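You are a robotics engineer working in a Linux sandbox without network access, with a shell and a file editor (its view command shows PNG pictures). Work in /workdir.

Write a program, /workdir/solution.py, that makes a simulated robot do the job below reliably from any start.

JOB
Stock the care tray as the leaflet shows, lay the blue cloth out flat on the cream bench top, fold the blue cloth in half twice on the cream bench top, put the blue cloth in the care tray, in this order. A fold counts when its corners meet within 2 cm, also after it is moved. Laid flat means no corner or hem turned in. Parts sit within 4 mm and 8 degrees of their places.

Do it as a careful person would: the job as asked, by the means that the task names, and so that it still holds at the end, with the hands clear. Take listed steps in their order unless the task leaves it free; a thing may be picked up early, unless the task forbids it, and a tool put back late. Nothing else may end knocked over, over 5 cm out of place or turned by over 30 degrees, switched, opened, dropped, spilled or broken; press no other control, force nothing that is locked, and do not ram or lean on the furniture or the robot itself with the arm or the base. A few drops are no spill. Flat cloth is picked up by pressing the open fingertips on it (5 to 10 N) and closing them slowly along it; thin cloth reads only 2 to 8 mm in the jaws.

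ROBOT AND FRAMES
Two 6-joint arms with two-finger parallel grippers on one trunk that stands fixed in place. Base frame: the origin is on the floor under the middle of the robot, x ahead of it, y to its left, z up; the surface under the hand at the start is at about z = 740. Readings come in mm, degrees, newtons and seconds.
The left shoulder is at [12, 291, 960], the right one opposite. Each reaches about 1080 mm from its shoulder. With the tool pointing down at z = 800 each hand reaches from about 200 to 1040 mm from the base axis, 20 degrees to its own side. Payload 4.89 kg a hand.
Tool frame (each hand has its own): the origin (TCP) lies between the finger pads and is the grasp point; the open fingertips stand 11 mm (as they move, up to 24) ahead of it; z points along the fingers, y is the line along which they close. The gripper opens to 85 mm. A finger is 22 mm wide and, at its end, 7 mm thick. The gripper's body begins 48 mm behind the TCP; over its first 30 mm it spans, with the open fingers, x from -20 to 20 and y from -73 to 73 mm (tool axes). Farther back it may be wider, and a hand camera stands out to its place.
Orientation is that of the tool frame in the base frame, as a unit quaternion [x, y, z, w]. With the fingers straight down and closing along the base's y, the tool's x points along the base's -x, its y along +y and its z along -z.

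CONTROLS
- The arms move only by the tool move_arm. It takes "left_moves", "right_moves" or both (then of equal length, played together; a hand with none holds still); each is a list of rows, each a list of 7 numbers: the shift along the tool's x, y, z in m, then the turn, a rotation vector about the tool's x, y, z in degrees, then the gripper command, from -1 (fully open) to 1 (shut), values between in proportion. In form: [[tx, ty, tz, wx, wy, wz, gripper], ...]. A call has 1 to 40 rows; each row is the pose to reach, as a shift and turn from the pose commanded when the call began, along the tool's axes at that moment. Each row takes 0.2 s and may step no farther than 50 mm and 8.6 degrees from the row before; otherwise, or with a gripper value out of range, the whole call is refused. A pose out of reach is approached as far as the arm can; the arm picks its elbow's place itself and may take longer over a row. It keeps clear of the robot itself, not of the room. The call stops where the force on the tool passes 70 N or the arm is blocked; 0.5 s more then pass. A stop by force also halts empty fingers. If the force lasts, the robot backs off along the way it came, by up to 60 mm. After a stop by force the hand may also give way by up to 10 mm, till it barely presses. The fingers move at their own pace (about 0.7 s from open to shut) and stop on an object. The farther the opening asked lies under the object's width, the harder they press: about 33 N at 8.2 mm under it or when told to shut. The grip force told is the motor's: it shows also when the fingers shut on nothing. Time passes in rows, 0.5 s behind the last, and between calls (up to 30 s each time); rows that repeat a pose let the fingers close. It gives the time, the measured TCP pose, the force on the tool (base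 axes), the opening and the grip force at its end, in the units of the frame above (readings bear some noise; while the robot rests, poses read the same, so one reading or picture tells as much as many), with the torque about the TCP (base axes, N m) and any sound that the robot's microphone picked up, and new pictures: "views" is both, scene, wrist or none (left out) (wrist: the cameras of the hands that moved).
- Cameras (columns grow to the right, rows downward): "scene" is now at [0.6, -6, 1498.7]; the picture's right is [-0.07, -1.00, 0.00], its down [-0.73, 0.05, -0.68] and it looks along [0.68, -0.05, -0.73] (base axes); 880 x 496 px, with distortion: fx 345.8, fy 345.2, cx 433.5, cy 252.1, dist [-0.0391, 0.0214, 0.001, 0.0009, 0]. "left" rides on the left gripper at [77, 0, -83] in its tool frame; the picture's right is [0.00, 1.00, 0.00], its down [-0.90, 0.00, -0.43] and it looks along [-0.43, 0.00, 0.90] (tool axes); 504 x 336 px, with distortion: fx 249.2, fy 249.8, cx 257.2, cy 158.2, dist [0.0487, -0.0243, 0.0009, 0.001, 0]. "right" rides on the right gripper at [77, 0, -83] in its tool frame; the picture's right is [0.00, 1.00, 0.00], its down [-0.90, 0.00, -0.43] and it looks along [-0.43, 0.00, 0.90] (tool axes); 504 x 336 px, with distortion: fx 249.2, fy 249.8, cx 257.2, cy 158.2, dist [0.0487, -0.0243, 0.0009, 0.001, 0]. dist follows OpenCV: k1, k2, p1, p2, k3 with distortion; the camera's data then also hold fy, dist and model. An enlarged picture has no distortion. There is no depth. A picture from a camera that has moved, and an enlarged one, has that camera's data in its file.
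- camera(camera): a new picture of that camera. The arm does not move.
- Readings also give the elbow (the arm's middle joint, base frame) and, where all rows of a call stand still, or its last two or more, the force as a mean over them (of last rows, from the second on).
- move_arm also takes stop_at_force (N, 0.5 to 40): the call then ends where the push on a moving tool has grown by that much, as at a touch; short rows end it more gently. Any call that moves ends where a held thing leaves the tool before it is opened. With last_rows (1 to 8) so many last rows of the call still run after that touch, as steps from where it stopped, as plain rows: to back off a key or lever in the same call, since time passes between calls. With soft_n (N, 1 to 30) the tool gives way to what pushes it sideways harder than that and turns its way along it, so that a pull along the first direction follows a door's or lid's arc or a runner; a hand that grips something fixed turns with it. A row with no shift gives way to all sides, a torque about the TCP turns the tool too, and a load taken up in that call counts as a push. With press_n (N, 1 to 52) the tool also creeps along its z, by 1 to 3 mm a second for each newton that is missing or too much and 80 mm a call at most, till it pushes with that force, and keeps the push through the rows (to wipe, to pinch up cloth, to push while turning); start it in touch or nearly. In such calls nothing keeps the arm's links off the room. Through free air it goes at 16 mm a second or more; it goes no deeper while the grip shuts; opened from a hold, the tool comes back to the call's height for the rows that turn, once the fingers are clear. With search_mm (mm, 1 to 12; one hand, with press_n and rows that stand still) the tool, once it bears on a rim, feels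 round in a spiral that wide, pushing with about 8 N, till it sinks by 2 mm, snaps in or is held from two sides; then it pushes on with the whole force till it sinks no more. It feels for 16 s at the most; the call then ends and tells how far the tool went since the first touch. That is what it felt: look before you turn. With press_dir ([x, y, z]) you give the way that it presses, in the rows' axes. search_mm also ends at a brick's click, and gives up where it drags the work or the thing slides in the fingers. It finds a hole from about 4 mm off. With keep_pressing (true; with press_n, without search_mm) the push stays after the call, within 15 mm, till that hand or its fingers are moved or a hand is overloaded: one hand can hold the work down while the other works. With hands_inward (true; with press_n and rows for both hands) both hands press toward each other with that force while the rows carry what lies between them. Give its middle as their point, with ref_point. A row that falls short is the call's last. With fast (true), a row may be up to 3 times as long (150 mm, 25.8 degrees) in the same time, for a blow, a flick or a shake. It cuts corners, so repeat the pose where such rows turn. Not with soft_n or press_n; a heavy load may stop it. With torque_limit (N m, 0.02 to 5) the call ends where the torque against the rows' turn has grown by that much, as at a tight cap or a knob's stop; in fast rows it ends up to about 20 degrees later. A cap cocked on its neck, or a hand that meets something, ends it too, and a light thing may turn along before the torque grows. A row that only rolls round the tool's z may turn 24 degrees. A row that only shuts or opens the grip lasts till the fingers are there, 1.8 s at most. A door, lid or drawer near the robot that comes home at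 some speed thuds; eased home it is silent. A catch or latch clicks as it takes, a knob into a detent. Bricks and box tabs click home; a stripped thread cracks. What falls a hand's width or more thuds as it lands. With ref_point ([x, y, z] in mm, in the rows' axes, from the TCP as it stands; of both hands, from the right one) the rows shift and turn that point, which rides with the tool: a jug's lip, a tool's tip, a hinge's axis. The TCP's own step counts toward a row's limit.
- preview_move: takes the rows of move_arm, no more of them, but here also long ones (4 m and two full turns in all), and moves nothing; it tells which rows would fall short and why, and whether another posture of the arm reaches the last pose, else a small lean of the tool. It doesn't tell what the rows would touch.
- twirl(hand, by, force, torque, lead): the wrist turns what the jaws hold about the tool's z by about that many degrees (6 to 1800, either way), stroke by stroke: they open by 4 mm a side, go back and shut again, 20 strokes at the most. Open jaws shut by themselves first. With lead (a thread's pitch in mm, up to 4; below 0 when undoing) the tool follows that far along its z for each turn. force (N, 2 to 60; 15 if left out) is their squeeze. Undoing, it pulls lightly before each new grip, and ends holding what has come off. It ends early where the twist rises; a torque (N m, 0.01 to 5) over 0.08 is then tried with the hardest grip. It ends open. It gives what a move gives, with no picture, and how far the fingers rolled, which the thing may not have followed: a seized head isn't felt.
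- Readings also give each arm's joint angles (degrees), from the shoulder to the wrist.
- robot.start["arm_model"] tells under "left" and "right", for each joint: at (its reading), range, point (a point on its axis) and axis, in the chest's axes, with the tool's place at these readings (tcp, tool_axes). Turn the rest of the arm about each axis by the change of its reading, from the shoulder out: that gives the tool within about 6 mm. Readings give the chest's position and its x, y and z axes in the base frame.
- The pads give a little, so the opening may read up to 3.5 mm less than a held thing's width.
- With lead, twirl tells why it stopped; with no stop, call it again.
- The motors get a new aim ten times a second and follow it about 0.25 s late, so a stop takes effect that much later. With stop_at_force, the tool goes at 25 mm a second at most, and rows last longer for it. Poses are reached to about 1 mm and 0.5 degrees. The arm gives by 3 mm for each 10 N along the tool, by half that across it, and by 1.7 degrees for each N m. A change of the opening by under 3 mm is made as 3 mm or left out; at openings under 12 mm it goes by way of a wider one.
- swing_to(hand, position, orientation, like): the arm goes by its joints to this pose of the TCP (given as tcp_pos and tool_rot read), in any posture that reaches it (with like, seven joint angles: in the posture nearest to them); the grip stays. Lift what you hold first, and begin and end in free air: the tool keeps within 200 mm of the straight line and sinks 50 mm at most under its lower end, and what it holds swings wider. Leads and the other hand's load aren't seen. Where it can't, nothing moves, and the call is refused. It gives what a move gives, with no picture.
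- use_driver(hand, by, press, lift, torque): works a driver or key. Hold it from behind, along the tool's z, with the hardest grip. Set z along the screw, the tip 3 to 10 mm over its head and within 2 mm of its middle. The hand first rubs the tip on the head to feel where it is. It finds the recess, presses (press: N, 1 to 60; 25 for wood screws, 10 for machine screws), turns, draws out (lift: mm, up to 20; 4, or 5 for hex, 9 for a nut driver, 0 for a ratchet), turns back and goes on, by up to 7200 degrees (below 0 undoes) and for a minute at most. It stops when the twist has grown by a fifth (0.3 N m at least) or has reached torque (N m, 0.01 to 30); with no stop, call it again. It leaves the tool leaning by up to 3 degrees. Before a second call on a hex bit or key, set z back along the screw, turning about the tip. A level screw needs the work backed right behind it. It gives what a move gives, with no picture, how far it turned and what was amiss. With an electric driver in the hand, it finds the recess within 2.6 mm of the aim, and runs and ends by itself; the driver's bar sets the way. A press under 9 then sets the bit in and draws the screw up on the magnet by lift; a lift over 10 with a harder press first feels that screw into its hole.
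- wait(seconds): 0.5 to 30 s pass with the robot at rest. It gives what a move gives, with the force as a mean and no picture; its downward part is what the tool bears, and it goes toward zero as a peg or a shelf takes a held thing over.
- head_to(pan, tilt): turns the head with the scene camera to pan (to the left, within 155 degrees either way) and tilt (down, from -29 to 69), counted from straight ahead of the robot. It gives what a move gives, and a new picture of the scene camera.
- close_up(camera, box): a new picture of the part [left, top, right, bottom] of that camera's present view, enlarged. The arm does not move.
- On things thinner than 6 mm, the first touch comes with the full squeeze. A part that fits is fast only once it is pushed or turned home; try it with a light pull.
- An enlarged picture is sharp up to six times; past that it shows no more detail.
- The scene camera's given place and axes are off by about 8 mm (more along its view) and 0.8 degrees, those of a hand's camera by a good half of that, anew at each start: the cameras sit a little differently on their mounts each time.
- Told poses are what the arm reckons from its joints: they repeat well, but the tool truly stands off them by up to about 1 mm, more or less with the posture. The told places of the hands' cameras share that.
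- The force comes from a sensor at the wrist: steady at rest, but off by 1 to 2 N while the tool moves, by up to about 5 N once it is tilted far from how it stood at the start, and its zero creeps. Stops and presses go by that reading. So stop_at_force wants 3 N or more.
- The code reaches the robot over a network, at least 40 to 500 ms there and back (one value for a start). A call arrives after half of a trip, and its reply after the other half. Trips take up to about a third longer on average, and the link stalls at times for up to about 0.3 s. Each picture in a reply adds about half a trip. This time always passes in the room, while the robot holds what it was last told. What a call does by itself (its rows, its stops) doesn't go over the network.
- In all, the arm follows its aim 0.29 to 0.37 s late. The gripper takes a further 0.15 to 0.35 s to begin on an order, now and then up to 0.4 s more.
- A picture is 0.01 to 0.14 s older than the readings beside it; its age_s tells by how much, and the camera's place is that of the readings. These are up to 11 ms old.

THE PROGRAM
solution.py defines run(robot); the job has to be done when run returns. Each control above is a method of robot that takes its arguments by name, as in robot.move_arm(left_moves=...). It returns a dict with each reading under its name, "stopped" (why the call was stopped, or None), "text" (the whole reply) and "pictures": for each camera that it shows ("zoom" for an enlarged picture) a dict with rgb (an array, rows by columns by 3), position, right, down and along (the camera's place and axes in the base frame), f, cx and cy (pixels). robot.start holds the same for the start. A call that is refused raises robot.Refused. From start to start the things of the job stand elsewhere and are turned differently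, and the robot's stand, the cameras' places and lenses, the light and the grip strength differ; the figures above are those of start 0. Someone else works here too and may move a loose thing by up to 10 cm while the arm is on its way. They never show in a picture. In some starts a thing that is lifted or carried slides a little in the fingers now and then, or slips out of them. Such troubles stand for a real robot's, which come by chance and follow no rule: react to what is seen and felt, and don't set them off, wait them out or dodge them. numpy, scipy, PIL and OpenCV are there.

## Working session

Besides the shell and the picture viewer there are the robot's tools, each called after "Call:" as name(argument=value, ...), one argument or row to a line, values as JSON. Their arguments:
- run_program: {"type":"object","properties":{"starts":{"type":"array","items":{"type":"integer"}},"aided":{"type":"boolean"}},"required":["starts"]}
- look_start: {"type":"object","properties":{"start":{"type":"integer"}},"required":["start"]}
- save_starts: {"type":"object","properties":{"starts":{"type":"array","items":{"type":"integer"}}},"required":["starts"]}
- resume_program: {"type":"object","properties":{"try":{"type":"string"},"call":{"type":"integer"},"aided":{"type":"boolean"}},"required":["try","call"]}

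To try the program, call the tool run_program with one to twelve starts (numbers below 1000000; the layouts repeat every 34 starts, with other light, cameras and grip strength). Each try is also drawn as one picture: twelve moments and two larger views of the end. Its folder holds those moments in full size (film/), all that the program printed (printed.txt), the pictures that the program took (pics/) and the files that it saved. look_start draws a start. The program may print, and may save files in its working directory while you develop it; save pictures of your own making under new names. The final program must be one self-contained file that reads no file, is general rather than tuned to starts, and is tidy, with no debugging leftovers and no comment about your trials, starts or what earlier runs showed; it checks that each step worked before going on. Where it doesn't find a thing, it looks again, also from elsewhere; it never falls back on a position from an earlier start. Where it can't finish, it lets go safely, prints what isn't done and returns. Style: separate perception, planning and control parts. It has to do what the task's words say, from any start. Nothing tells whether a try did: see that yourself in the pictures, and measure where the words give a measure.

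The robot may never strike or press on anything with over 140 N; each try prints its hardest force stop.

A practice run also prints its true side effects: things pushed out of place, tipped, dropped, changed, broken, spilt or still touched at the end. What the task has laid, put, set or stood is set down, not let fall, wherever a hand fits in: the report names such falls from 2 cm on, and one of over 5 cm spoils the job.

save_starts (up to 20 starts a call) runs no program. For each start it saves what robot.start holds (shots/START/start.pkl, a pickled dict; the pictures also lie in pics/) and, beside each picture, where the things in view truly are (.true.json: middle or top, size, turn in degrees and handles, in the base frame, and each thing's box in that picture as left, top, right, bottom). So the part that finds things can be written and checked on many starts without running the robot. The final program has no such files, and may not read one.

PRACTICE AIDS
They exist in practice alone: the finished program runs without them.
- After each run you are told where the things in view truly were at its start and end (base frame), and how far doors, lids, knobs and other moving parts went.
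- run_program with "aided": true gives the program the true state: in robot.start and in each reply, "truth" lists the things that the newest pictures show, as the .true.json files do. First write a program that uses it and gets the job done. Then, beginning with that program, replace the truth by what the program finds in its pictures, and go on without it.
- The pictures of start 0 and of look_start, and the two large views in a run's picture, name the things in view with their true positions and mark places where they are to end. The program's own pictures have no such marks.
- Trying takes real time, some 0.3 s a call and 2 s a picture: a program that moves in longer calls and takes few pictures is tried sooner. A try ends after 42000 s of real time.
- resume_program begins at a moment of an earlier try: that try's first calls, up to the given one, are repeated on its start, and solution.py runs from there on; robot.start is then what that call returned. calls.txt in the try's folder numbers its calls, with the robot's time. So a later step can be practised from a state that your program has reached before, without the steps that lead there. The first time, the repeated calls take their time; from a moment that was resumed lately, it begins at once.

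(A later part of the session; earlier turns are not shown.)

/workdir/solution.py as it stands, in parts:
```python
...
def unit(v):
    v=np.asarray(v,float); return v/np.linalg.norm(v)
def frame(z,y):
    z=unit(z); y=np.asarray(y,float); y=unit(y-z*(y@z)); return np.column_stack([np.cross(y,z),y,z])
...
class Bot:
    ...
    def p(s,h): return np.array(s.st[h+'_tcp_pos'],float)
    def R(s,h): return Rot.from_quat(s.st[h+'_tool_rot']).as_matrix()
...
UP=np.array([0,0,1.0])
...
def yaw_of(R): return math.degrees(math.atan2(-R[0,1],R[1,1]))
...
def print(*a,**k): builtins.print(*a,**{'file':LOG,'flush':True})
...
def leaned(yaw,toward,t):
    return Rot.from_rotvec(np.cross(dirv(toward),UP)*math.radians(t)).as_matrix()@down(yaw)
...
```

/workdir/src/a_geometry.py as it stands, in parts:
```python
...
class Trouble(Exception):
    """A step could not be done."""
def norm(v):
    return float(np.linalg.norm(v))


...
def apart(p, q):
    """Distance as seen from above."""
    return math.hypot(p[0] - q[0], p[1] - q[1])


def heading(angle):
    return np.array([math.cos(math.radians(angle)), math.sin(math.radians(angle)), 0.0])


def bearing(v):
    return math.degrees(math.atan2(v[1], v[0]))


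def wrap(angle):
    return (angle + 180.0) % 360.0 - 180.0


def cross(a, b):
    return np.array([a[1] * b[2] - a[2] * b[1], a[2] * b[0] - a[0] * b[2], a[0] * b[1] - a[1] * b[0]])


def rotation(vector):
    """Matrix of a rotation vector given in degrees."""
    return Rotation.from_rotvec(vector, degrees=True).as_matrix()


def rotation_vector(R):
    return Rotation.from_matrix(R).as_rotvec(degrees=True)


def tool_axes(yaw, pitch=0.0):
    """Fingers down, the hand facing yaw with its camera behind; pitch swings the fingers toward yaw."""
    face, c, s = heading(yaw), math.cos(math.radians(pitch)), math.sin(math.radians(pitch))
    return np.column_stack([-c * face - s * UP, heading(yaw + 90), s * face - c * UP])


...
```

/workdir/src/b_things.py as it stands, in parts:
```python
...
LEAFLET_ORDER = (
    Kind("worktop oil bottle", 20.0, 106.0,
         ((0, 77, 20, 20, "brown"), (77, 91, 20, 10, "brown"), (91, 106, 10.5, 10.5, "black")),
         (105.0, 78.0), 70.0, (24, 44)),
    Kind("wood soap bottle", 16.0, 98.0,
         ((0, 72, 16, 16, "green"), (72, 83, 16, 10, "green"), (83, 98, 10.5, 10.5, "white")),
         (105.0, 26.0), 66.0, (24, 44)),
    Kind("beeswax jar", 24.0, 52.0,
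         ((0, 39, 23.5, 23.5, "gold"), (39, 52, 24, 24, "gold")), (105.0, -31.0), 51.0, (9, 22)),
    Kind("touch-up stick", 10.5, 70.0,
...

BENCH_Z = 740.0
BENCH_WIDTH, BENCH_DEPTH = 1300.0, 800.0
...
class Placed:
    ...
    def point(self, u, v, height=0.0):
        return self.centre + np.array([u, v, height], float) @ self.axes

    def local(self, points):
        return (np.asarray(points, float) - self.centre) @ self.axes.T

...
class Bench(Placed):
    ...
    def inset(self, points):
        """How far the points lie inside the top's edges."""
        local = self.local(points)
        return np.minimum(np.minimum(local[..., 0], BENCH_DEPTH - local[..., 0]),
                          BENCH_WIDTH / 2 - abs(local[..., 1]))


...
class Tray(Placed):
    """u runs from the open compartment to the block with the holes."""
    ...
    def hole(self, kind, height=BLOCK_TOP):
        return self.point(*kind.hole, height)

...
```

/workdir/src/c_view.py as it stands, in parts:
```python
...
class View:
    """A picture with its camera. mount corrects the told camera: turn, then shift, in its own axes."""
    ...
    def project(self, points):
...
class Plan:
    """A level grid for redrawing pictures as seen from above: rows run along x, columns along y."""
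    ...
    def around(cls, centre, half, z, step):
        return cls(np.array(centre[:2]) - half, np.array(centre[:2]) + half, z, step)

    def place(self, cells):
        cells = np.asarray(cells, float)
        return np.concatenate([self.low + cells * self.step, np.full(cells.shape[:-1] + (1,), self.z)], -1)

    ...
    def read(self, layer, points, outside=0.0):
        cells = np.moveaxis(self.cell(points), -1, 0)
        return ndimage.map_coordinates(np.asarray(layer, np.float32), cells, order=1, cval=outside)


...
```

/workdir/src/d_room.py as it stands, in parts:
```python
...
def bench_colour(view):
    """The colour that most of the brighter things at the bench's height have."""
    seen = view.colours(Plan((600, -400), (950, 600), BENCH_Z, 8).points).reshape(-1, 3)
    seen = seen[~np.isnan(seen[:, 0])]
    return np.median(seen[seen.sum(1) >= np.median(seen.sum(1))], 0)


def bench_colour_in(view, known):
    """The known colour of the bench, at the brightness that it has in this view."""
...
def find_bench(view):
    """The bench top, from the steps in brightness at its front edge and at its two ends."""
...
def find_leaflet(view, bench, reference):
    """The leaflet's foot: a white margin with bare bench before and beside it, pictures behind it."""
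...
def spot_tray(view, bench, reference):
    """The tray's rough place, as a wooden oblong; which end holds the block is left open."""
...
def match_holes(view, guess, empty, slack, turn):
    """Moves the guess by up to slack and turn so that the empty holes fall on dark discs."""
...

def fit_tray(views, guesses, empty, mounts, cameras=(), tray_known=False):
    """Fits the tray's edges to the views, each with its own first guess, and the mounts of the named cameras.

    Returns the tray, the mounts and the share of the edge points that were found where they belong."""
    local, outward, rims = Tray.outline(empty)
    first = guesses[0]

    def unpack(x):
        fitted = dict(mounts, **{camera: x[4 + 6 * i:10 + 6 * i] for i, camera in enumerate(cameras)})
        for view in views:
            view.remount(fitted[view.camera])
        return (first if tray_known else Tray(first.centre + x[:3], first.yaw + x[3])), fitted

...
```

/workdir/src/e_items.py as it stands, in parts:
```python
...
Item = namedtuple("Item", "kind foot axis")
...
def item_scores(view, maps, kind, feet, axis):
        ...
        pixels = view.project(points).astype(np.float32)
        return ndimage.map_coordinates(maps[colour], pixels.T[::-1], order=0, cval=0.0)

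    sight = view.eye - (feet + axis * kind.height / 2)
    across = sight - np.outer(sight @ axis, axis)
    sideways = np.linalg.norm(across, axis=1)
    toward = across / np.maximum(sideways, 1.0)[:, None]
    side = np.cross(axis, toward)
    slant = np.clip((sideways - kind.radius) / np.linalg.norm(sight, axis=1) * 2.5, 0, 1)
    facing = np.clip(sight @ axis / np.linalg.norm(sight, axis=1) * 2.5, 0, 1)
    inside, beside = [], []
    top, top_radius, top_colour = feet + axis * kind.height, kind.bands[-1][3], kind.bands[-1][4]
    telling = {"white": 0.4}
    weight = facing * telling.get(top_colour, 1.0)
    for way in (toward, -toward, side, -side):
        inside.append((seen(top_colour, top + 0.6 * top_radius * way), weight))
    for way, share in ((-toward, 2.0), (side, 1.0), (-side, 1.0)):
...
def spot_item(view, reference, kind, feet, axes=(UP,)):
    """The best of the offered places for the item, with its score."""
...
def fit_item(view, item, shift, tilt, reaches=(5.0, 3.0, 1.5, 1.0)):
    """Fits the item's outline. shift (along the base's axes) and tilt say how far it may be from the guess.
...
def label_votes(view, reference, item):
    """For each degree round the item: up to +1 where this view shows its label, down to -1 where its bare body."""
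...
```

View /workdir/v/a.png

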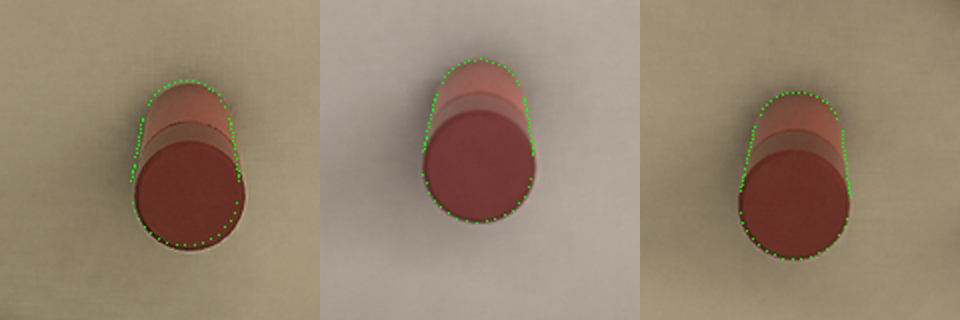

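```bash
cd /workdir && python3 - <<'EOF'
s=open('src/e_items.py').read()
s=s.replace("slant = np.clip((sideways - kind.radius) / np.linalg.norm(sight, axis=1) * 2.5, 0, 1)","slant = np.clip((sideways - kind.radius) / np.linalg.norm(sight, axis=1) * 5 - 1, 0, 1)")
s+='''

def label_bearing(votes):
    """The middle of the label, or None while the votes leave it open."""
    fits = ndimage.uniform_filter1d(votes, LABEL_SPAN, mode="wrap") * LABEL_SPAN
    best = int(np.argmax(fits))
    rival = fits[abs(wrap(np.arange(360) - best)) > 12].max()
    return float(best) if fits[best] > rival + 2 else None
'''
open('src/e_items.py','w').write(s)
s=open('src/b_things.py').read()
s=s.replace("70.0, (24, 44))","70.0, (30, 50))").replace("66.0, (24, 44))","66.0, (30, 51))").replace("51.0, (9, 22))","51.0, (7, 23))")
s=s.replace("BENCH_Z = 740.0","LABEL_SPAN = 153\nBENCH_Z = 740.0")
open('src/b_things.py','w').write(s)
EOF
cat > src/g_arms.py <<'EOF'


# ======================================================================================
# Planning
# ======================================================================================

CAMERA_ON_TOOL = np.array([77.0, 0.0, -83.0])
FULL_OPENING = 85.0


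def fingertip_lead(opening):
    """How far the fingertips stand ahead of the TCP."""
    return 24.0 - 13.0 * (opening / FULL_OPENING) ** 2.3


def hand_spheres(opening):
    """Fingers, gripper body and camera as spheres (x, y, z, radius) in the tool's frame."""
    half, tip = opening / 2, fingertip_lead(opening)
    spheres = [(0, 0, z, 39) for z in (-95, -130, -165)] + [(0, 0, -70, 24), (45, 0, -100, 17), (77, 0, -90, 25)]
    for side in (-1, 1):
        spheres += [(x, side * (half + 4), z, 5) for x in (-6, 6) for z in (tip - 5, tip - 15)]
        spheres += [(0, side * (half + 10), tip - 30, 12), (0, side * (half + 14), tip - 48, 16),
                    (0, side * (38 + half * 0.38), -62, 20)]
    return np.array(spheres, float)


class Arm:
    """Reach and bulk of one arm, with its elbow up."""
    UPPER, FORE, OFFSET, WRIST, TOOL = 425.0, 392.0, 134.0, 100.0, 242.0
    ROLL = 171.0

    def __init__(self, hand, start):
        self.hand, self.side = hand, 1.0 if hand == "left" else -1.0
        self.base = np.array(start["chest position"], float) + start["arm_model"][hand]["point"][0]

    def facing(self, pose):
        """Bearing of the plane in which the arm bends."""
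        reach = pose.p - self.TOOL * pose.R[:, 2] - self.base
        return bearing(reach) + self.side * math.degrees(math.asin(self.OFFSET / max(apart(reach, (0, 0)), 135.0)))

    def _wrist(self, pose):
        outward = heading(self.facing(pose))
        normal = np.array([-outward[1], outward[0], 0.0])
        link = unit(cross(pose.R[:, 2], normal))
        centre = pose.p - self.TOOL * pose.R[:, 2]
        knuckle = centre - self.WRIST * link - self.base
        return outward, -self.side * normal, link, centre, knuckle @ outward, knuckle[2]

    def slack(self, pose):
        """Room left to the ends of the arm's range, in mm; negative out of reach."""
        _, _, link, _, out, up = self._wrist(pose)
        stretch = math.hypot(out, up)
        roll = math.degrees(math.acos(min(max(-link @ pose.R[:, 0], -1.0), 1.0)))
        return min(self.UPPER + self.FORE - stretch, stretch - 260.0, 5.0 * (self.ROLL - roll))

    def spheres(self, pose, opening):
        outward, inward, link, centre, out, up = self._wrist(pose)
        stretch = min(math.hypot(out, up), self.UPPER + self.FORE)
        rise = math.atan2(up, out) + math.acos(min(1.0, (self.UPPER ** 2 + stretch ** 2 - self.FORE ** 2)
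                                                   / (2 * self.UPPER * stretch)))
        elbow = self.base + self.UPPER * (math.cos(rise) * outward + math.sin(rise) * UP)
        end = self.base + out * outward + up * UP
        knuckle = centre - self.WRIST * link
        links = ((self.base + 138 * inward, elbow + 138 * inward, 6, 62), (elbow + 150 * inward, elbow, 3, 62),
                 (elbow, end, 8, 46), (end - 15 * inward, knuckle, 4, 44), (knuckle - 15 * link, centre, 3, 44),
                 (centre - 15 * pose.R[:, 2], centre + 50 * pose.R[:, 2], 2, 44))
        parts = [np.column_stack([first + np.outer(np.arange(count) / (count - 1), last - first), [radius] * count])
                 for first, last, count, radius in links]
        hand = hand_spheres(opening)
        hand[:, :3] = pose.p + hand[:, :3] @ pose.R.T
        return np.vstack(parts + [hand])

    def _lean_and_yaw(self, pose):
        axis = cross(-UP, pose.R[:, 2])
        lean = unit(axis) * math.degrees(math.atan2(norm(axis), -pose.R[2, 2]))
        facing = self.facing(pose)
        return lean, facing + wrap(yaw_of(rotation(-lean) @ pose.R) - facing)

    def steps_between(self, first, last, pace):
        (lean, yaw), (last_lean, last_yaw) = self._lean_and_yaw(first), self._lean_and_yaw(last)
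        turn = math.hypot(norm(last_lean - lean), last_yaw - yaw)
        return max(1, math.ceil(norm(last.p - first.p) / pace), math.ceil(turn / 7.5))

    def between(self, first, last, count):
        """count poses up to the last one, rolling the way round that the wrist allows."""
        (lean, yaw), (last_lean, last_yaw) = self._lean_and_yaw(first), self._lean_and_yaw(last)
        return [Pose(first.p + t * (last.p - first.p),
                     rotation(lean + t * (last_lean - lean)) @ tool_axes(yaw + t * (last_yaw - yaw)))
                for t in np.arange(1, count + 1) / count]

    def reaching(self, yaw, place, slack=15.0, most=36):
        """The pose with this yaw that leans outward no more than it has to; place gives the TCP for the axes."""
        upright = tool_axes(yaw)
        outward = bearing(place(upright) - self.base)
        for lean in range(0, most + 1, 3):
            axes = leaned(upright, outward, lean)
            pose = Pose(place(axes), axes)
            if self.slack(pose) >= slack:
                return pose
        return None

    def viewpoint(self, target, distance, yaw, sight=(-12.0, 0.0), most=36):
        """A pose from which the hand's camera sees the target; sight: angles from the tool's z to its x and y."""
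        ray = unit([math.tan(math.radians(sight[0])), math.tan(math.radians(sight[1])), 1.0])
        return self.reaching(yaw, lambda axes: target - axes @ (ray * distance + CAMERA_ON_TOOL), most=most)

    def rest(self):
        """Out of the way, and out of the scene camera's sight of the bench."""
        return Pose(np.array([400.0, self.side * 520.0, 1060.0]), tool_axes(0))


def gap_between(spheres, others):
    distances = np.linalg.norm(spheres[:, None, :3] - others[None, :, :3], axis=2)
    return float((distances - spheres[:, 3:] - others[:, 3]).min())


def item_spheres(item):
    kind = item.kind
    heights = np.linspace(kind.radius, kind.height - kind.radius, 4)
    return np.column_stack([item.foot + heights[:, None] * item.axis, [kind.radius * 1.25] * 4])


def item_distance(item, points):
    along = (points - item.foot) @ item.axis
    radial = np.linalg.norm(points - item.foot - along[..., None] * item.axis, axis=-1)
    distances = []
    for low, high, radius, _, _ in item.kind.bands:
        out = np.stack([radial - radius, np.maximum(low - along, along - high)], -1)
        distances.append(np.linalg.norm(np.maximum(out, 0), axis=-1) + np.minimum(out.max(-1), 0))
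    return np.min(distances, 0)


class World:
    """What is known of the things on the bench."""

    def __init__(self):
        self.bench = self.tray = self.leaflet = None
        self.items = {}
        self.stocked = []

    def empty_holes(self):
        return [kind for kind in LEAFLET_ORDER if kind not in self.stocked]

    def standing(self):
        seated = [Item(kind, self.tray.hole(kind, Tray.FLOOR), UP) for kind in self.stocked]
        return seated + [item for kind, item in self.items.items() if kind not in self.stocked]

    def distance(self, points, but=None):
        """From the points to the nearest thing, leaving out the item of one kind."""
        distances = [thing.distance(points) for thing in (self.tray, self.leaflet) if thing]
        distances += [item_distance(item, points) for item in self.standing() if item.kind is not but]
        return np.min(distances, 0) if distances else np.full(points.shape[:-1], 1e3)

    def clearance(self, spheres, but=None):
        """From the spheres to the nearest thing, and from all but the fingers to the bench."""
        bulky = spheres[spheres[:, 3] > 16]
        return float(min((self.distance(spheres[:, :3], but) - spheres[:, 3]).min(),
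                         (bulky[:, 2] - bulky[:, 3] - BENCH_Z).min(initial=1e3)))


def plan_route(arm, world, start, goal, opening, others, load=None, pace=45.0):
    """Poses from start to goal that keep clear of things and of the other arm, as low and direct as may be.

    load: the held item, in the tool's frame."""
    def room(pose):
        spheres = arm.spheres(pose, opening)
        free = min(world.clearance(spheres, load and load.kind), gap_between(spheres, others) - 15)
        if load:
            carried = item_spheres(Item(load.kind, pose.p + pose.R @ load.foot, pose.R @ load.axis))
            free = min(free, (world.distance(carried[:, :3], load.kind) - carried[:, 3]).min() + 12)
        return free

    needed = min(20.0, room(start) - 2, room(goal) - 2)
    low = max(start.p[2], goal.p[2])
    detours = [[]]
    for pull in (0.0, 0.12, 0.3):
        for z in (low, low + 30, low + 70, low + 130):
            detours.append([Pose(at(pose.p + pull * (arm.base - pose.p), z), pose.R) for pose in (start, goal)])
    detours.append([Pose(start.p + UP * 40, start.R), arm.rest(), Pose(goal.p + UP * 40, goal.R)])
    for detour in detours:
        stations, poses = [start] + detour + [goal], []
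        for first, last in zip(stations, stations[1:]):
            if norm(last.p - first.p) > 0.01 or last is goal or not np.allclose(first.R, last.R):
                poses += arm.between(first, last, arm.steps_between(first, last, pace))
        halfway = [Pose((a.p + b.p) / 2, b.R) for a, b in zip([start] + poses, poses)]
        if all(arm.slack(pose) > 1 for pose in poses) and all(room(pose) >= needed for pose in poses + halfway):
            return poses
    return None
EOF
cat > src/h_grasps.py <<'EOF'


Grasp = namedtuple("Grasp", "cost hand yaw pitch seat_yaw")


def open_for(kind):
    return 2 * kind.radius + 16


def grasp_pose(kind, foot, yaw, pitch, lift=0.0):
    return Pose(foot + UP * (kind.hold + lift + 0.2 * pitch), tool_axes(yaw, pitch))


def grasp_room(arm, world, kind, foot, yaw, pitch):
    """Clearance for coming down on an upright item; negative if the arm cannot."""
    poses = [grasp_pose(kind, foot, yaw, pitch, lift) for lift in (0, 35, kind.height - kind.hold + 50)]
    if min(arm.slack(pose) for pose in poses) < 12:
        return -1e3
    return min(world.clearance(arm.spheres(pose, open_for(kind)), kind) for pose in poses)


def crowding(room):
    return 3.0 * max(0.0, 16.0 - room)


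def plan_grasps(arms, world, item, turn=None):
    """Ways to take an upright item to its hole, the best first; turn is the one that its label asks for."""
    kind, yaws, plans = item.kind, np.arange(-180, 180, 10), []
    seat = world.tray.hole(kind, Tray.FLOOR)
    for arm, pitch in itertools.product(arms.values(), (0, 10, 20, 30)):
        if len(plans) > 200 and pitch:
            continue
        takes = [(yaw, grasp_room(arm, world, kind, item.foot, yaw, pitch)) for yaw in yaws]
        seats = [(yaw, grasp_room(arm, world, kind, seat, yaw, pitch)) for yaw in yaws]
        facings = [bearing(place - arm.base) for place in (item.foot, seat)]
        for (yaw, room), (seat_yaw, seat_room) in itertools.product(takes, seats):
            if min(room, seat_room) > 2:
                cost = (crowding(room) + crowding(seat_room) + 1.5 * pitch + 0.02 * apart(seat, arm.base)
                        + 0.04 * (abs(wrap(yaw - facings[0])) + abs(wrap(seat_yaw - facings[1]))))
                if turn is not None:
                    left = wrap(turn - (seat_yaw - yaw))
                    seat_yaw, cost = (seat_yaw + left, cost) if abs(left) <= 5 else (seat_yaw, cost + 15 + 0.1 * abs(left))
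                plans.append(Grasp(cost, arm.hand, float(yaw), pitch, float(seat_yaw)))
    return sorted(plans)


def plan_stroke(arms, world, kind, turn):
    """Hand, pitch, first and last yaw for as much of a turn of a seated item as there is room for."""
    seat, best = world.tray.hole(kind, Tray.FLOOR), None
    for arm, pitch in itertools.product(arms.values(), (0, 15)):
        facing = bearing(seat - arm.base)
        yaws = facing + math.copysign(1, turn) * np.arange(-150, 151, 5)
        free = [grasp_room(arm, world, kind, seat, yaw, pitch) > 5 for yaw in yaws]
        for i in np.flatnonzero(free):
            span = min(abs(turn), 5.0 * (len(list(itertools.takewhile(bool, free[i:]))) - 1))
            last = yaws[i] + math.copysign(span, turn)
            merit = span - pitch - 0.02 * abs((yaws[i] + last) / 2 - facing)
            if span > 0 and (best is None or merit > best[0]):
                best = (merit, arm.hand, pitch, float(yaws[i]), float(last))
    return best and best[1:]
EOF
cat > src/m_control.py <<'EOF'


# ======================================================================================
# Control
# ======================================================================================

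class Control:
    """The robot's arms, grippers and cameras."""

    def __init__(self, robot, world):
        self.robot, self.world, self.state = robot, world, dict(robot.start)
        self.arms = {hand: Arm(hand, robot.start) for hand in HANDS}
        self.asked = {hand: min(self.opening(hand), FULL_OPENING) for hand in HANDS}
        self.loads = dict.fromkeys(HANDS)
        self.mounts = {camera: np.zeros(6) for camera in ("scene", *HANDS)}

    def call(self, control, **arguments):
        reply = getattr(self.robot, control)(**arguments)
        self.state.update(reply)
        return reply

    def pose(self, hand):
        return Pose(np.array(self.state[hand + "_tcp_pos"], float),
                    Rotation.from_quat(self.state[hand + "_tool_rot"]).as_matrix())

    def opening(self, hand):
        return float(self.state[hand + "_opening"])

    def force(self, hand):
        return np.array(self.state[hand + "_ft_force"], float)

    def spheres(self, hand):
        return self.arms[hand].spheres(self.pose(hand), self.opening(hand))

    def _rows(self, hand, poses, openings):
        """Rows count from the commanded pose, which lies off the measured one by what the arm gives."""
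        now, force = self.pose(hand), self.force(hand)
        give = (now.R.T @ force) * (0.15, 0.15, 0.3) if norm(force) > 3 else np.zeros(3)
        return [[*((now.R.T @ (pose.p - now.p) + give) / 1000).tolist(), *rotation_vector(now.R.T @ pose.R).tolist(),
                 1 - 2 * min(max(float(opening), 0.0), FULL_OPENING) / FULL_OPENING]
                for pose, opening in zip(poses, openings)]

    def play(self, paths, openings=None, **options):
        """Plays equally long lists of poses, by hand. Returns why the move stopped early, or None."""
        count = len(next(iter(paths.values())))
        openings = {hand: np.broadcast_to((openings or self.asked).get(hand, self.asked[hand]), count)
                    for hand in paths}
        for first in range(0, count, 40):
            part = slice(first, first + 40)
            reply = self.call("move_arm", **options, **{hand + "_moves": self._rows(hand, path[part], openings[hand][part])
                                                        for hand, path in paths.items()})
            self.asked.update({hand: float(openings[hand][part][-1]) for hand in paths})
            if reply["stopped"]:
                return reply["stopped"]
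            if not options and any(norm(self.pose(hand).p - path[part][-1].p) > 12 for hand, path in paths.items()):
                return "fell short"
        return None

    def move(self, stations, pace=45.0, openings=None, **options):
        """Moves the hands in step along straight lines through their stations."""
        paths = {hand: [self.pose(hand)] for hand in stations}
        for goals in zip(*stations.values()):
            count = max(self.arms[hand].steps_between(paths[hand][-1], goal, pace) for hand, goal in zip(stations, goals))
            for hand, goal in zip(stations, goals):
                paths[hand] += self.arms[hand].between(paths[hand][-1], goal, count)
        return self.play({hand: path[1:] for hand, path in paths.items()}, openings, **options)

    def lift(self, hands, height, pace=30.0):
        """Straight up, or as far as the arms reach."""
        goals = {}
        for hand in hands:
            now = self.pose(hand)
            poses = [Pose(now.p + UP * height * share, now.R) for share in (1.0, 0.75, 0.5, 0.25)]
            goals[hand] = [next((pose for pose in poses if self.arms[hand].slack(pose) > 2), now)]
        return self.move(goals, pace)

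    def grip(self, hands, opening, **options):
        return self.play({hand: [self.pose(hand)] for hand in hands}, dict.fromkeys(hands, opening), **options)

    def route(self, hand, goal, opening=None, pace=45.0):
        width = max(self.opening(hand), opening or 0.0)
        return plan_route(self.arms[hand], self.world, self.pose(hand), goal, width, self.spheres(OTHER[hand]),
                          self.loads[hand], pace)

    def travel(self, hand, goal, opening=None, pace=45.0):
        """Takes a hand to a pose in free air by a clear way. Returns why it did not get there, or None."""
        poses = self.route(hand, goal, opening, pace)
        if poses is None:
            return "no clear way"
        return self.play({hand: poses}, None if opening is None else {hand: opening})

    def rest(self, hands=HANDS):
        for hand in sorted(hands, key=lambda hand: -self.pose(hand).p[2]):
            goal, now = self.arms[hand].rest(), self.pose(hand)
            if norm(now.p - goal.p) > 10:
                self.travel(hand, goal)

    def turn_head(self, target):
        sight = np.asarray(target, float) - self.robot.start["pictures"]["scene"]["position"]
        reply = self.call("head_to", pan=bearing(sight), tilt=math.degrees(math.atan2(-sight[2], apart(sight, (0, 0)))))
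        return View(reply["pictures"]["scene"], "scene", self.mounts["scene"])

    def look(self, camera):
        return View(self.call("camera", camera=camera)["pictures"][camera], camera, self.mounts[camera])

    def enlarge(self, view, points, margin=0.0):
        """An enlarged picture of the part of the camera's present view that holds the points."""
        points = np.atleast_2d(points)
        pixels = view.project(points)
        pad = margin * view.focal[0] / max(((points - view.eye) @ view.axes[:, 2]).min(), 30.0)
        low = np.clip(pixels.min(0) - pad, 0, view.size - 24)
        high = np.clip(pixels.max(0) + pad, low + 24, view.size)
        reply = self.call("close_up", camera=view.camera, box=[int(value) for value in (*low, *high)])
        return View(reply["pictures"]["zoom"], view.camera, self.mounts[view.camera])

    def look_closely(self, camera, points, margin):
        return self.enlarge(self.look(camera), points, margin)
EOF
cat > src/p_stock.py <<'EOF'


# ======================================================================================
# The steps of the job
# ======================================================================================

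class Survey:
    """Finds the things and keeps the world up to date."""

    def __init__(self, control):
        self.control, self.world, self.references = control, control.world, {}

    def reference(self, view):
        if view.camera not in self.references:
            self.references[view.camera] = bench_colour(view)
        return bench_colour_in(view, self.references[view.camera])

    def first_look(self):
        control, world = self.control, self.world
        control.rest()
        world.bench = find_bench(control.turn_head((720, 0, BENCH_Z)))
        view = control.turn_head(world.bench.point(250, -100))
        world.leaflet = find_leaflet(view, world.bench, self.reference(view))
        self.find_tray()
        self.calibrate()
        view = control.look("scene")
        world.bench = find_bench(view)
        world.leaflet = find_leaflet(view, world.bench, self.reference(view))

    def find_tray(self):
        """From the head, and from other angles of the head if it is not seen at once."""
        control, world = self.control, self.world
        for aside in (None, -300, 300):
            view = control.look("scene") if aside is None else control.turn_head(world.bench.point(250, aside))
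            rough = spot_tray(view, world.bench, self.reference(view))
            if rough is None:
                continue
            close = control.enlarge(view, rough.centre, 200)
            if not world.empty_holes():
                yaw = rough.yaw if abs(wrap(rough.yaw - world.tray.yaw)) < 90 else rough.yaw + 180
                world.tray = Tray(rough.centre, yaw)
                return
            score, tray = max((match_holes(close, Tray(rough.centre, rough.yaw + turn), world.empty_holes(), 25, 7)
                               for turn in (0, 180)), key=lambda match: match[0])
            if score > 0.3:
                world.tray = fit_tray([close], [tray], world.empty_holes(), control.mounts)[0]
                return
        raise Trouble("the care tray was not found")

    def calibrate(self):
        """Finds how the cameras sit on their mounts from several views of the tray."""
        control, world = self.control, self.world
        tray, views, guesses = world.tray, [], []
        corners = [tray.point(u, v, 35) for u in (-155, 155) for v in (-112, 112)]
        for hand in HANDS:
            arm = control.arms[hand]
            target = tray.point(45, 0, 35)
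            facing = bearing(target - arm.base)
            for turn, distance, sight in ((-85, 290, (-18, 0)), (-40, 400, (-15, 20)), (0, 250, (-18, 0)),
                                          (0, 430, (-30, 0)), (40, 400, (-15, -20)), (85, 290, (-18, 0))):
                pose = arm.viewpoint(target, distance, facing + turn, sight)
                if pose is None or pose.p[2] < BENCH_Z + 150 or control.travel(hand, pose, FULL_OPENING):
                    continue
                whole = control.look(hand)
                view = control.enlarge(whole, corners, 12)
                score, guess = match_holes(view, tray, LEAFLET_ORDER, 40, 4)
                if score > 0.3:
                    views.append(view)
                    guesses.append(guess)
                if distance > 420 or hand not in self.references:
                    self.references[hand] = bench_colour(whole)
            control.rest([hand])
        cameras = [hand for hand in HANDS if sum(view.camera == hand for view in views) >= 2]
        if not cameras:
            raise Trouble("the hand cameras did not see the care tray")
        world.tray, control.mounts, _ = fit_tray(views, guesses, LEAFLET_ORDER, control.mounts, cameras)
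        close = control.look_closely("scene", corners, 20)
        guess = match_holes(close, tray, LEAFLET_ORDER, 25, 4)[1]
        control.mounts = fit_tray([close], [guess], LEAFLET_ORDER, control.mounts, ["scene"], world.tray)[1]

    def free_places(self, plan, kind):
        """The points of the plan where an item could be."""
        world, points = self.world, plan.points.reshape(-1, 3)
        points = points[world.bench.inset(points) > 0]
        return points[world.distance(points + UP * 10, kind) > kind.radius - 6]

    def spot_items(self, view, kinds, plan, least=0.5):
        """Notes those of the kinds that the view shows upright."""
        found = []
        for kind in kinds:
            score, item = spot_item(view, self.reference(view), kind, self.free_places(plan, kind))
            if score > least:
                self.world.items[kind] = item
                found.append(kind)
        return found

    def find_items(self):
        """Looks over the bench round the tray from the head."""
        control, world = self.control, self.world
        middle = world.bench.local(world.tray.centre)[1]
        corners = [world.bench.point(u, middle + v, z) for u in (0, 560) for v in (-560, 260) for z in (0, 110)]
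        view = control.look_closely("scene", corners, 0)
        plan = Plan(np.min(corners, 0), np.max(corners, 0), BENCH_Z, 3.5)
        world.items.clear()
        return self.spot_items(view, world.empty_holes(), plan)


class Stocking:
    """Puts the items into their holes in the leaflet's order."""

    def __init__(self, control, survey):
        self.control, self.survey, self.world = control, survey, control.world

    def run(self):
        for kind in LEAFLET_ORDER:
            for _ in range(5):
                if self.attempt(kind):
                    break
            else:
                raise Trouble(f"the {kind.name} is not in its hole")

    def attempt(self, kind):
        control, world = self.control, self.world
        if kind not in world.items:
            control.rest()
            if kind not in self.survey.find_items():
                return False
        plans = plan_grasps(control.arms, world, world.items[kind])
        if not plans:
            return False
        hand = plans[0].hand
        control.rest([OTHER[hand]])
        label = self.inspect(hand, kind)
        if kind not in world.items:
            return False
        turn = None if label is None else wrap(world.tray.yaw - 90 - label)
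        plans = plan_grasps({hand: control.arms[hand]}, world, world.items[kind], turn)
        if not plans or not self.take(kind, plans[0]) or not self.seat(kind, plans[0]):
            return False
        if turn is not None:
            self.turn_label(kind, wrap(turn - (plans[0].seat_yaw - plans[0].yaw)))
        return True

    def measure(self, hand, kind, search):
        """Measures an upright item within search of its known place; forgets it if it is not there."""
        control, world = self.control, self.world
        known = world.items.pop(kind)
        view = control.look_closely(hand, [known.foot, known.foot + UP * kind.height], search + kind.radius)
        places = self.survey.free_places(Plan.around(known.foot, search, BENCH_Z, 1.5), kind)
        score, item = spot_item(view, self.survey.reference(view), kind, places)
        if score > 0.3:
            item, share = fit_item(view, item, (6, 6, 0.2), 0.1)
            note("measure", kind.name, score, share, item.foot)
            if share > 0.5:
                world.items[kind] = Item(kind, at(item.foot, BENCH_Z), UP)
        return view

    def inspect(self, hand, kind):
        """Looks at an item and its neighbours from near by. Returns the bearing of its label, if it has one."""
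        control, world = self.control, self.world
        arm, votes, label = control.arms[hand], np.zeros(360), None
        for turn, sight in ((0, (-28, 0)), (0, (-5, 36)), (0, (-5, -36)), (70, (-5, 36)), (-70, (-5, -36))):
            foot = world.items[kind].foot
            pose = arm.viewpoint(foot + UP * 35, 290, bearing(foot - arm.base) + turn, sight)
            if pose is None or control.travel(hand, pose, FULL_OPENING):
                continue
            whole = control.look(hand)
            self.survey.spot_items(whole, world.empty_holes(), Plan.around(foot, 160, BENCH_Z, 2.5))
            view = self.measure(hand, kind, 20)
            if kind not in world.items or kind.label is None:
                break
            if apart(world.items[kind].foot, foot) > 25:
                votes[:] = 0
            votes += label_votes(view, self.survey.reference(view), world.items[kind])
            label = label_bearing(votes)
            note("label", label)
            if label is not None:
                break
        return label

    def take(self, kind, grasp):
        control, world, hand = self.control, self.world, grasp.hand
        known = world.items[kind].foot
        above = grasp_pose(kind, known, grasp.yaw, grasp.pitch, kind.height - kind.hold + 45)
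        if control.travel(hand, above, open_for(kind)):
            return False
        self.measure(hand, kind, 20)
        if kind not in world.items or apart(world.items[kind].foot, known) > 8:
            return False
        foot = world.items[kind].foot
        stations = [grasp_pose(kind, foot, grasp.yaw, grasp.pitch, lift) for lift in (kind.height - kind.hold + 30, 0)]
        control.move({hand: stations[:1]})
        if not control.move({hand: stations[1:]}, 15, stop_at_force=8):
            control.move({hand: stations[1:]})
            control.grip([hand], 2 * kind.radius - 6)
            note("grip", control.opening(hand), control.state[hand + "_grip_force"])
            if abs(control.opening(hand) - 2 * kind.radius + 0.5) < 3.5 and control.state[hand + "_grip_force"] > 8:
                pose = control.pose(hand)
                control.loads[hand] = Item(kind, pose.R.T @ (foot - pose.p) * (1, 0, 1), pose.R.T @ UP)
                del world.items[kind]
                return True
        self.let_go(hand, kind)
        del world.items[kind]
        return False

    def let_go(self, hand, kind):
        self.control.grip([hand], open_for(kind))
        self.control.loads[hand] = None
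        self.control.lift([hand], kind.height - kind.hold + 50)

    def holding_over(self, hand, foot, axes):
        """The hand's pose that stands the held item on foot."""
        return Pose(foot - axes @ self.control.loads[hand].foot, axes)

    def seat(self, kind, grasp):
        control, world, hand = self.control, self.world, grasp.hand
        axes = tool_axes(grasp.seat_yaw, grasp.pitch)
        held(control, hand, "gripped")
        stopped = control.lift([hand], Tray.RIM + 14)
        held(control, hand, "lifted")
        stopped = stopped or control.travel(hand, self.holding_over(hand, world.tray.hole(kind, Tray.RIM + 14), axes), pace=35)
        held(control, hand, "over")
        if stopped:
            raise Trouble(stopped)
        tray = world.tray
        view = control.look_closely(hand, [tray.point(u, v, 30) for u in (40, 155) for v in (-112, 112)], 10)
        tray, _, share = fit_tray([view], [tray], world.empty_holes(), control.mounts)
        note("tray", share, tray.hole(kind) - world.tray.hole(kind), tray.yaw)
        world.tray = tray
        for _ in range(2):
            control.move({hand: [self.holding_over(hand, tray.hole(kind, Tray.BLOCK_TOP + 4), axes)]}, 15)
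        held(control, hand, "hover")
        seated = self.holding_over(hand, tray.hole(kind, Tray.FLOOR), axes)
        control.move({hand: [Pose(seated.p - UP * 3, axes)]}, 4, stop_at_force=5)
        note("down", control.pose(hand).p - seated.p, control.force(hand))
        if control.pose(hand).p[2] > seated.p[2] + 3:
            control.play({hand: [control.pose(hand)] * 3}, press_n=10, search_mm=5,
                         press_dir=(control.pose(hand).R.T @ -UP).tolist())
            note("search", control.pose(hand).p - seated.p, control.force(hand), control.state["text"][:300])
        world.stocked.append(kind)
        self.let_go(hand, kind)
        return True

    def turn_label(self, kind, turn):
        """Turns a seated item in its hole, stroke by stroke, till its label faces as the tray's does."""
        control, world = self.control, self.world
        seat = world.tray.hole(kind, Tray.FLOOR)
        for _ in range(4):
            stroke = abs(turn) > 4 and plan_stroke(control.arms, world, kind, turn)
            if not stroke:
                return
            hand, pitch, first, last = stroke
            note("stroke", stroke)
            control.rest([OTHER[hand]])
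            if control.travel(hand, grasp_pose(kind, seat, first, pitch, kind.height - kind.hold + 35), open_for(kind)):
                return
            if not control.move({hand: [grasp_pose(kind, seat, first, pitch)]}, 15, stop_at_force=8):
                control.grip([hand], 2 * kind.radius - 5)
                count = math.ceil(abs(last - first) / 7.5)
                poses = [grasp_pose(kind, seat, yaw, pitch, 2) for yaw in np.linspace(first, last, count + 1)]
                control.play({hand: poses + [grasp_pose(kind, seat, last, pitch)]})
                turn -= last - first
            self.let_go(hand, kind)
EOF
python3 - <<'EOF'
s=open('/workdir/src/d_room.py').read()
s=s.replace("cameras=(), tray_known=False):","cameras=(), known=None):").replace("(first if tray_known else Tray(","(known or Tray(")
s=s.replace('''and the mounts of the named cameras.

    Returns the tray,''','''and the mounts of the named cameras.

    A known tray stays where it is. Returns the tray,''')
open('/workdir/src/d_room.py','w').write(s)
EOF
cat > src/z_debug.py <<'EOF'


import traceback, pickle, time
_LOG = open("log.txt", "w")
_C = []
def _fmt(a):
    if isinstance(a, (float, np.floating)): return "%.2f" % a if abs(a) < 10 else "%.1f" % a
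    if isinstance(a, np.ndarray): return np.array2string(a, precision=1, suppress_small=True, separator=",", max_line_width=300).replace(" ", "").replace("\n", "")
    if isinstance(a, (tuple, list)): return "(" + " ".join(_fmt(x) for x in a) + ")"
    return str(a)
def note(*a):
    print("%5.0f" % (_C[0].state["clock"] if _C else 0), "#%d" % _N[0], *map(_fmt, a), file=_LOG, flush=True)
_N = [0]
_call = Control.call
def _logged(self, control, **k):
    if not _C: _C.append(self)
    r = _call(self, control, **k); _N[0] += 1
    if r.get("stopped"): note("   STOP", r["stopped"][:150])
    if "sound" in r.get("text", "") or "thud" in r.get("text", ""): note("   SOUND", [l for l in r["text"].split("\n") if "sound" in l or "thud" in l])
    return r
Control.call = _logged
_play = Control.play
def _played(self, paths, openings=None, **o):
    r = _play(self, paths, openings, **o)
    if r == "fell short": note("   SHORT", {h: _fmt(self.pose(h).p - p[-1].p) for h, p in paths.items()}, self.state["text"][:400])
    return r
Control.play = _played
_travel = Control.travel
def _travelled(self, hand, goal, *a, **k):
    r = _travel(self, hand, goal, *a, **k)
    if r == "no clear way": note("   NOWAY", hand, self.pose(hand).p, goal.p)
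    return r
Control.travel = _travelled
def truth(name):
    for t in _C[0].state.get("truth") or []:
        if t["name"] == name and "centre" in t: return t
def held(control, hand, what):
    load, pose = control.loads[hand], control.pose(hand)
    item = Item(load.kind, pose.p + pose.R @ load.foot, pose.R @ load.axis)
    view = control.look_closely(hand, [item.foot, item.foot + item.axis * load.kind.height], load.kind.radius + 10)
    fit, share = fit_item(view, item, (3, 3, 3), 4, (3, 2, 1.5, 1))
    t = truth(load.kind.name)
    note(" held", what, share, pose.R.T @ (fit.foot - item.foot), 57.3 * pose.R.T @ (fit.axis - item.axis), "true",
         t and (pose.R.T @ (t["centre"] - item.foot - item.axis * load.kind.height / 2), t["tilt"], t["yaw"]), control.opening(hand))
EOF
cat > exp/r1.py <<'EOF'
def run(robot):
    world = World(); control = Control(robot, world); survey = Survey(control)
    try:
        survey.first_look()
        t = truth("care tray")
        note("tray", world.tray.centre, wrap(world.tray.yaw), t and (t["centre"], t["yaw"]), "bench", world.bench.centre, world.bench.yaw, "leaf", world.leaflet and (world.leaflet.centre, world.leaflet.yaw))
        note("mounts", *[np.round(m, 2).tolist() for m in control.mounts.values()])
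        pickle.dump((control.mounts, survey.references), open("cal.pkl", "wb"))
        survey.find_items()
        note("items", [(k.name[-6:], truth(k.name) and (i.foot - truth(k.name)["centre"])[:2], truth(k.name) and (truth(k.name)["yaw"] - 90) % 360) for k, i in world.items.items()])
        Stocking(control, survey).run()
        control.rest(); control.look_closely("scene", world.tray.centre, 200)
    except Exception:
        note(traceback.format_exc())
EOF
cat > mk.sh <<'EOF'
#!/bin/bash
cd /workdir; cat src/[a-x]_*.py src/z_debug.py exp/$1.py > solution.py; python3 -c "exec(open('solution.py').read().replace('open(\"log.txt\"','open(\"/dev/null\"'))" && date
EOF
chmod +x mk.sh; ./mk.sh r1
```

```text
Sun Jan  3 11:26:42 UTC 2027
```

Call:
run_program(
  starts=[0,5,15],
  aided=true,
)

```text
start 0: the program ran to its end; ended at 206 s after 155 calls; force stops 0; side effects: none; picture: runs/013_start0/film.png
truly, at the start (base frame, mm): care tray middle [657.0, -250.0, 760.0], turned -94.0 degrees; worktop oil bottle middle [721.0, -503.0, 793.0], turned 64.0 degrees; wood soap bottle middle [525.0, -538.0, 789.0], turned -122.0 degrees; beeswax jar middle [616.0, -499.0, 766.0], turned 174.0 degrees; touch-up stick middle [866.0, -277.0, 775.0], turned 145.0 degrees; touch-up pen middle [886.0, -156.0, 776.0], turned -83.0 degrees; blue cloth middle [673.0, 76.0, 758.0], its own corners [[610.0, 171.0, 741.0], [649.0, 75.0, 741.0], [789.0, 17.0, 741.0], [631.0, 72.0, 782.0]], 20% lying open; cream bench top top [880.0, -100.0, 740.0], turned -90.0 degrees; care tray top [661.0, -204.0, 746.0], turned -94.0 degrees
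truly, at the end (base frame, mm): care tray middle [658.0, -255.0, 760.0], turned -96.0 degrees; worktop oil bottle middle [724.0, -366.0, 799.0], turned -97.0 degrees; wood soap bottle middle [674.0, -363.0, 795.0], turned -87.0 degrees; beeswax jar middle [619.0, -503.0, 766.0], turned 176.0 degrees; touch-up stick middle [866.0, -277.0, 775.0], turned 145.0 degrees; touch-up pen middle [886.0, -156.0, 776.0], turned -83.0 degrees; blue cloth middle [673.0, 76.0, 758.0], its own corners [[610.0, 171.0, 741.0], [649.0, 75.0, 741.0], [789.0, 17.0, 741.0], [631.0, 72.0, 782.0]], 20% lying open; cream bench top top [880.0, -100.0, 740.0], turned -90.0 degrees; care tray top [663.0, -209.0, 746.0], turned -96.0 degrees

start 5: the program ran to its end; ended at 200 s after 207 calls; force stops 0; side effects: none; picture: runs/013_start5/film.png
truly, at the start (base frame, mm): care tray middle [641.0, -109.0, 760.0], turned 94.0 degrees; worktop oil bottle middle [837.0, -325.0, 793.0], turned 130.0 degrees; wood soap bottle middle [842.0, -204.0, 789.0], turned 120.0 degrees; beeswax jar middle [608.0, -474.0, 766.0], turned 176.0 degrees; touch-up stick middle [729.0, -373.0, 775.0], turned 6.0 degrees; touch-up pen middle [857.0, 44.0, 776.0], turned -121.0 degrees; blue cloth middle [648.0, 224.0, 760.0], its own corners [[657.0, 347.0, 743.0], [669.0, 245.0, 741.0], [715.0, 99.0, 741.0], [623.0, 270.0, 785.0]], 20% lying open; cream bench top top [880.0, 50.0, 740.0], turned -90.0 degrees; care tray top [644.0, -155.0, 746.0], turned 94.0 degrees; care kit leaflet middle [1036.0, -197.0, 873.0], turned -104.0 degrees
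truly, at the end (base frame, mm): care tray middle [641.0, -109.0, 760.0], turned 94.0 degrees; worktop oil bottle middle [557.0, -9.0, 799.0], turned 96.0 degrees; wood soap bottle middle [609.0, -6.0, 795.0], turned 92.0 degrees; beeswax jar middle [666.0, -1.0, 772.0], turned 95.0 degrees; touch-up stick middle [724.0, -25.0, 781.0], turned -14.0 degrees; touch-up pen middle [720.0, 27.0, 782.0], turned 159.0 degrees; blue cloth middle [648.0, 224.0, 760.0], its own corners [[657.0, 347.0, 743.0], [669.0, 245.0, 741.0], [715.0, 99.0, 741.0], [623.0, 270.0, 785.0]], 20% lying open; cream bench top top [880.0, 50.0, 740.0], turned -90.0 degrees; care tray top [644.0, -155.0, 746.0], turned 94.0 degrees

start 15: the program ran to its end; ended at 126 s after 107 calls; force stops 0; side effects: none; picture: runs/013_start15/film.png
truly, at the start (base frame, mm): care tray middle [615.0, 207.0, 760.0], turned 81.0 degrees; worktop oil bottle middle [714.0, -143.0, 793.0], turned -107.0 degrees; wood soap bottle middle [710.0, -39.0, 789.0], turned 119.0 degrees; beeswax jar middle [527.0, -154.0, 766.0], turned -32.0 degrees; touch-up stick middle [818.0, 283.0, 775.0], turned -41.0 degrees; touch-up pen middle [823.0, 229.0, 776.0], turned -93.0 degrees; blue cloth middle [636.0, 548.0, 760.0], its own corners [[619.0, 662.0, 743.0], [633.0, 566.0, 741.0], [742.0, 457.0, 741.0], [592.0, 597.0, 776.0]], 19% lying open; cream bench top top [830.0, 350.0, 740.0], turned -90.0 degrees; care tray top [608.0, 161.0, 746.0], turned 81.0 degrees
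truly, at the end (base frame, mm): care tray middle [615.0, 207.0, 760.0], turned 81.0 degrees; worktop oil bottle middle [714.0, -143.0, 793.0], turned -107.0 degrees; wood soap bottle middle [710.0, -39.0, 789.0], turned 119.0 degrees; beeswax jar middle [527.0, -154.0, 766.0], turned -32.0 degrees; blue cloth middle [636.0, 548.0, 760.0], its own corners [[619.0, 662.0, 743.0], [633.0, 566.0, 741.0], [742.0, 457.0, 741.0], [592.0, 597.0, 776.0]], 19% lying open; care tray top [608.0, 161.0, 746.0], turned 81.0 degrees; care kit leaflet middle [964.0, 142.0, 873.0], turned -89.0 degrees
```

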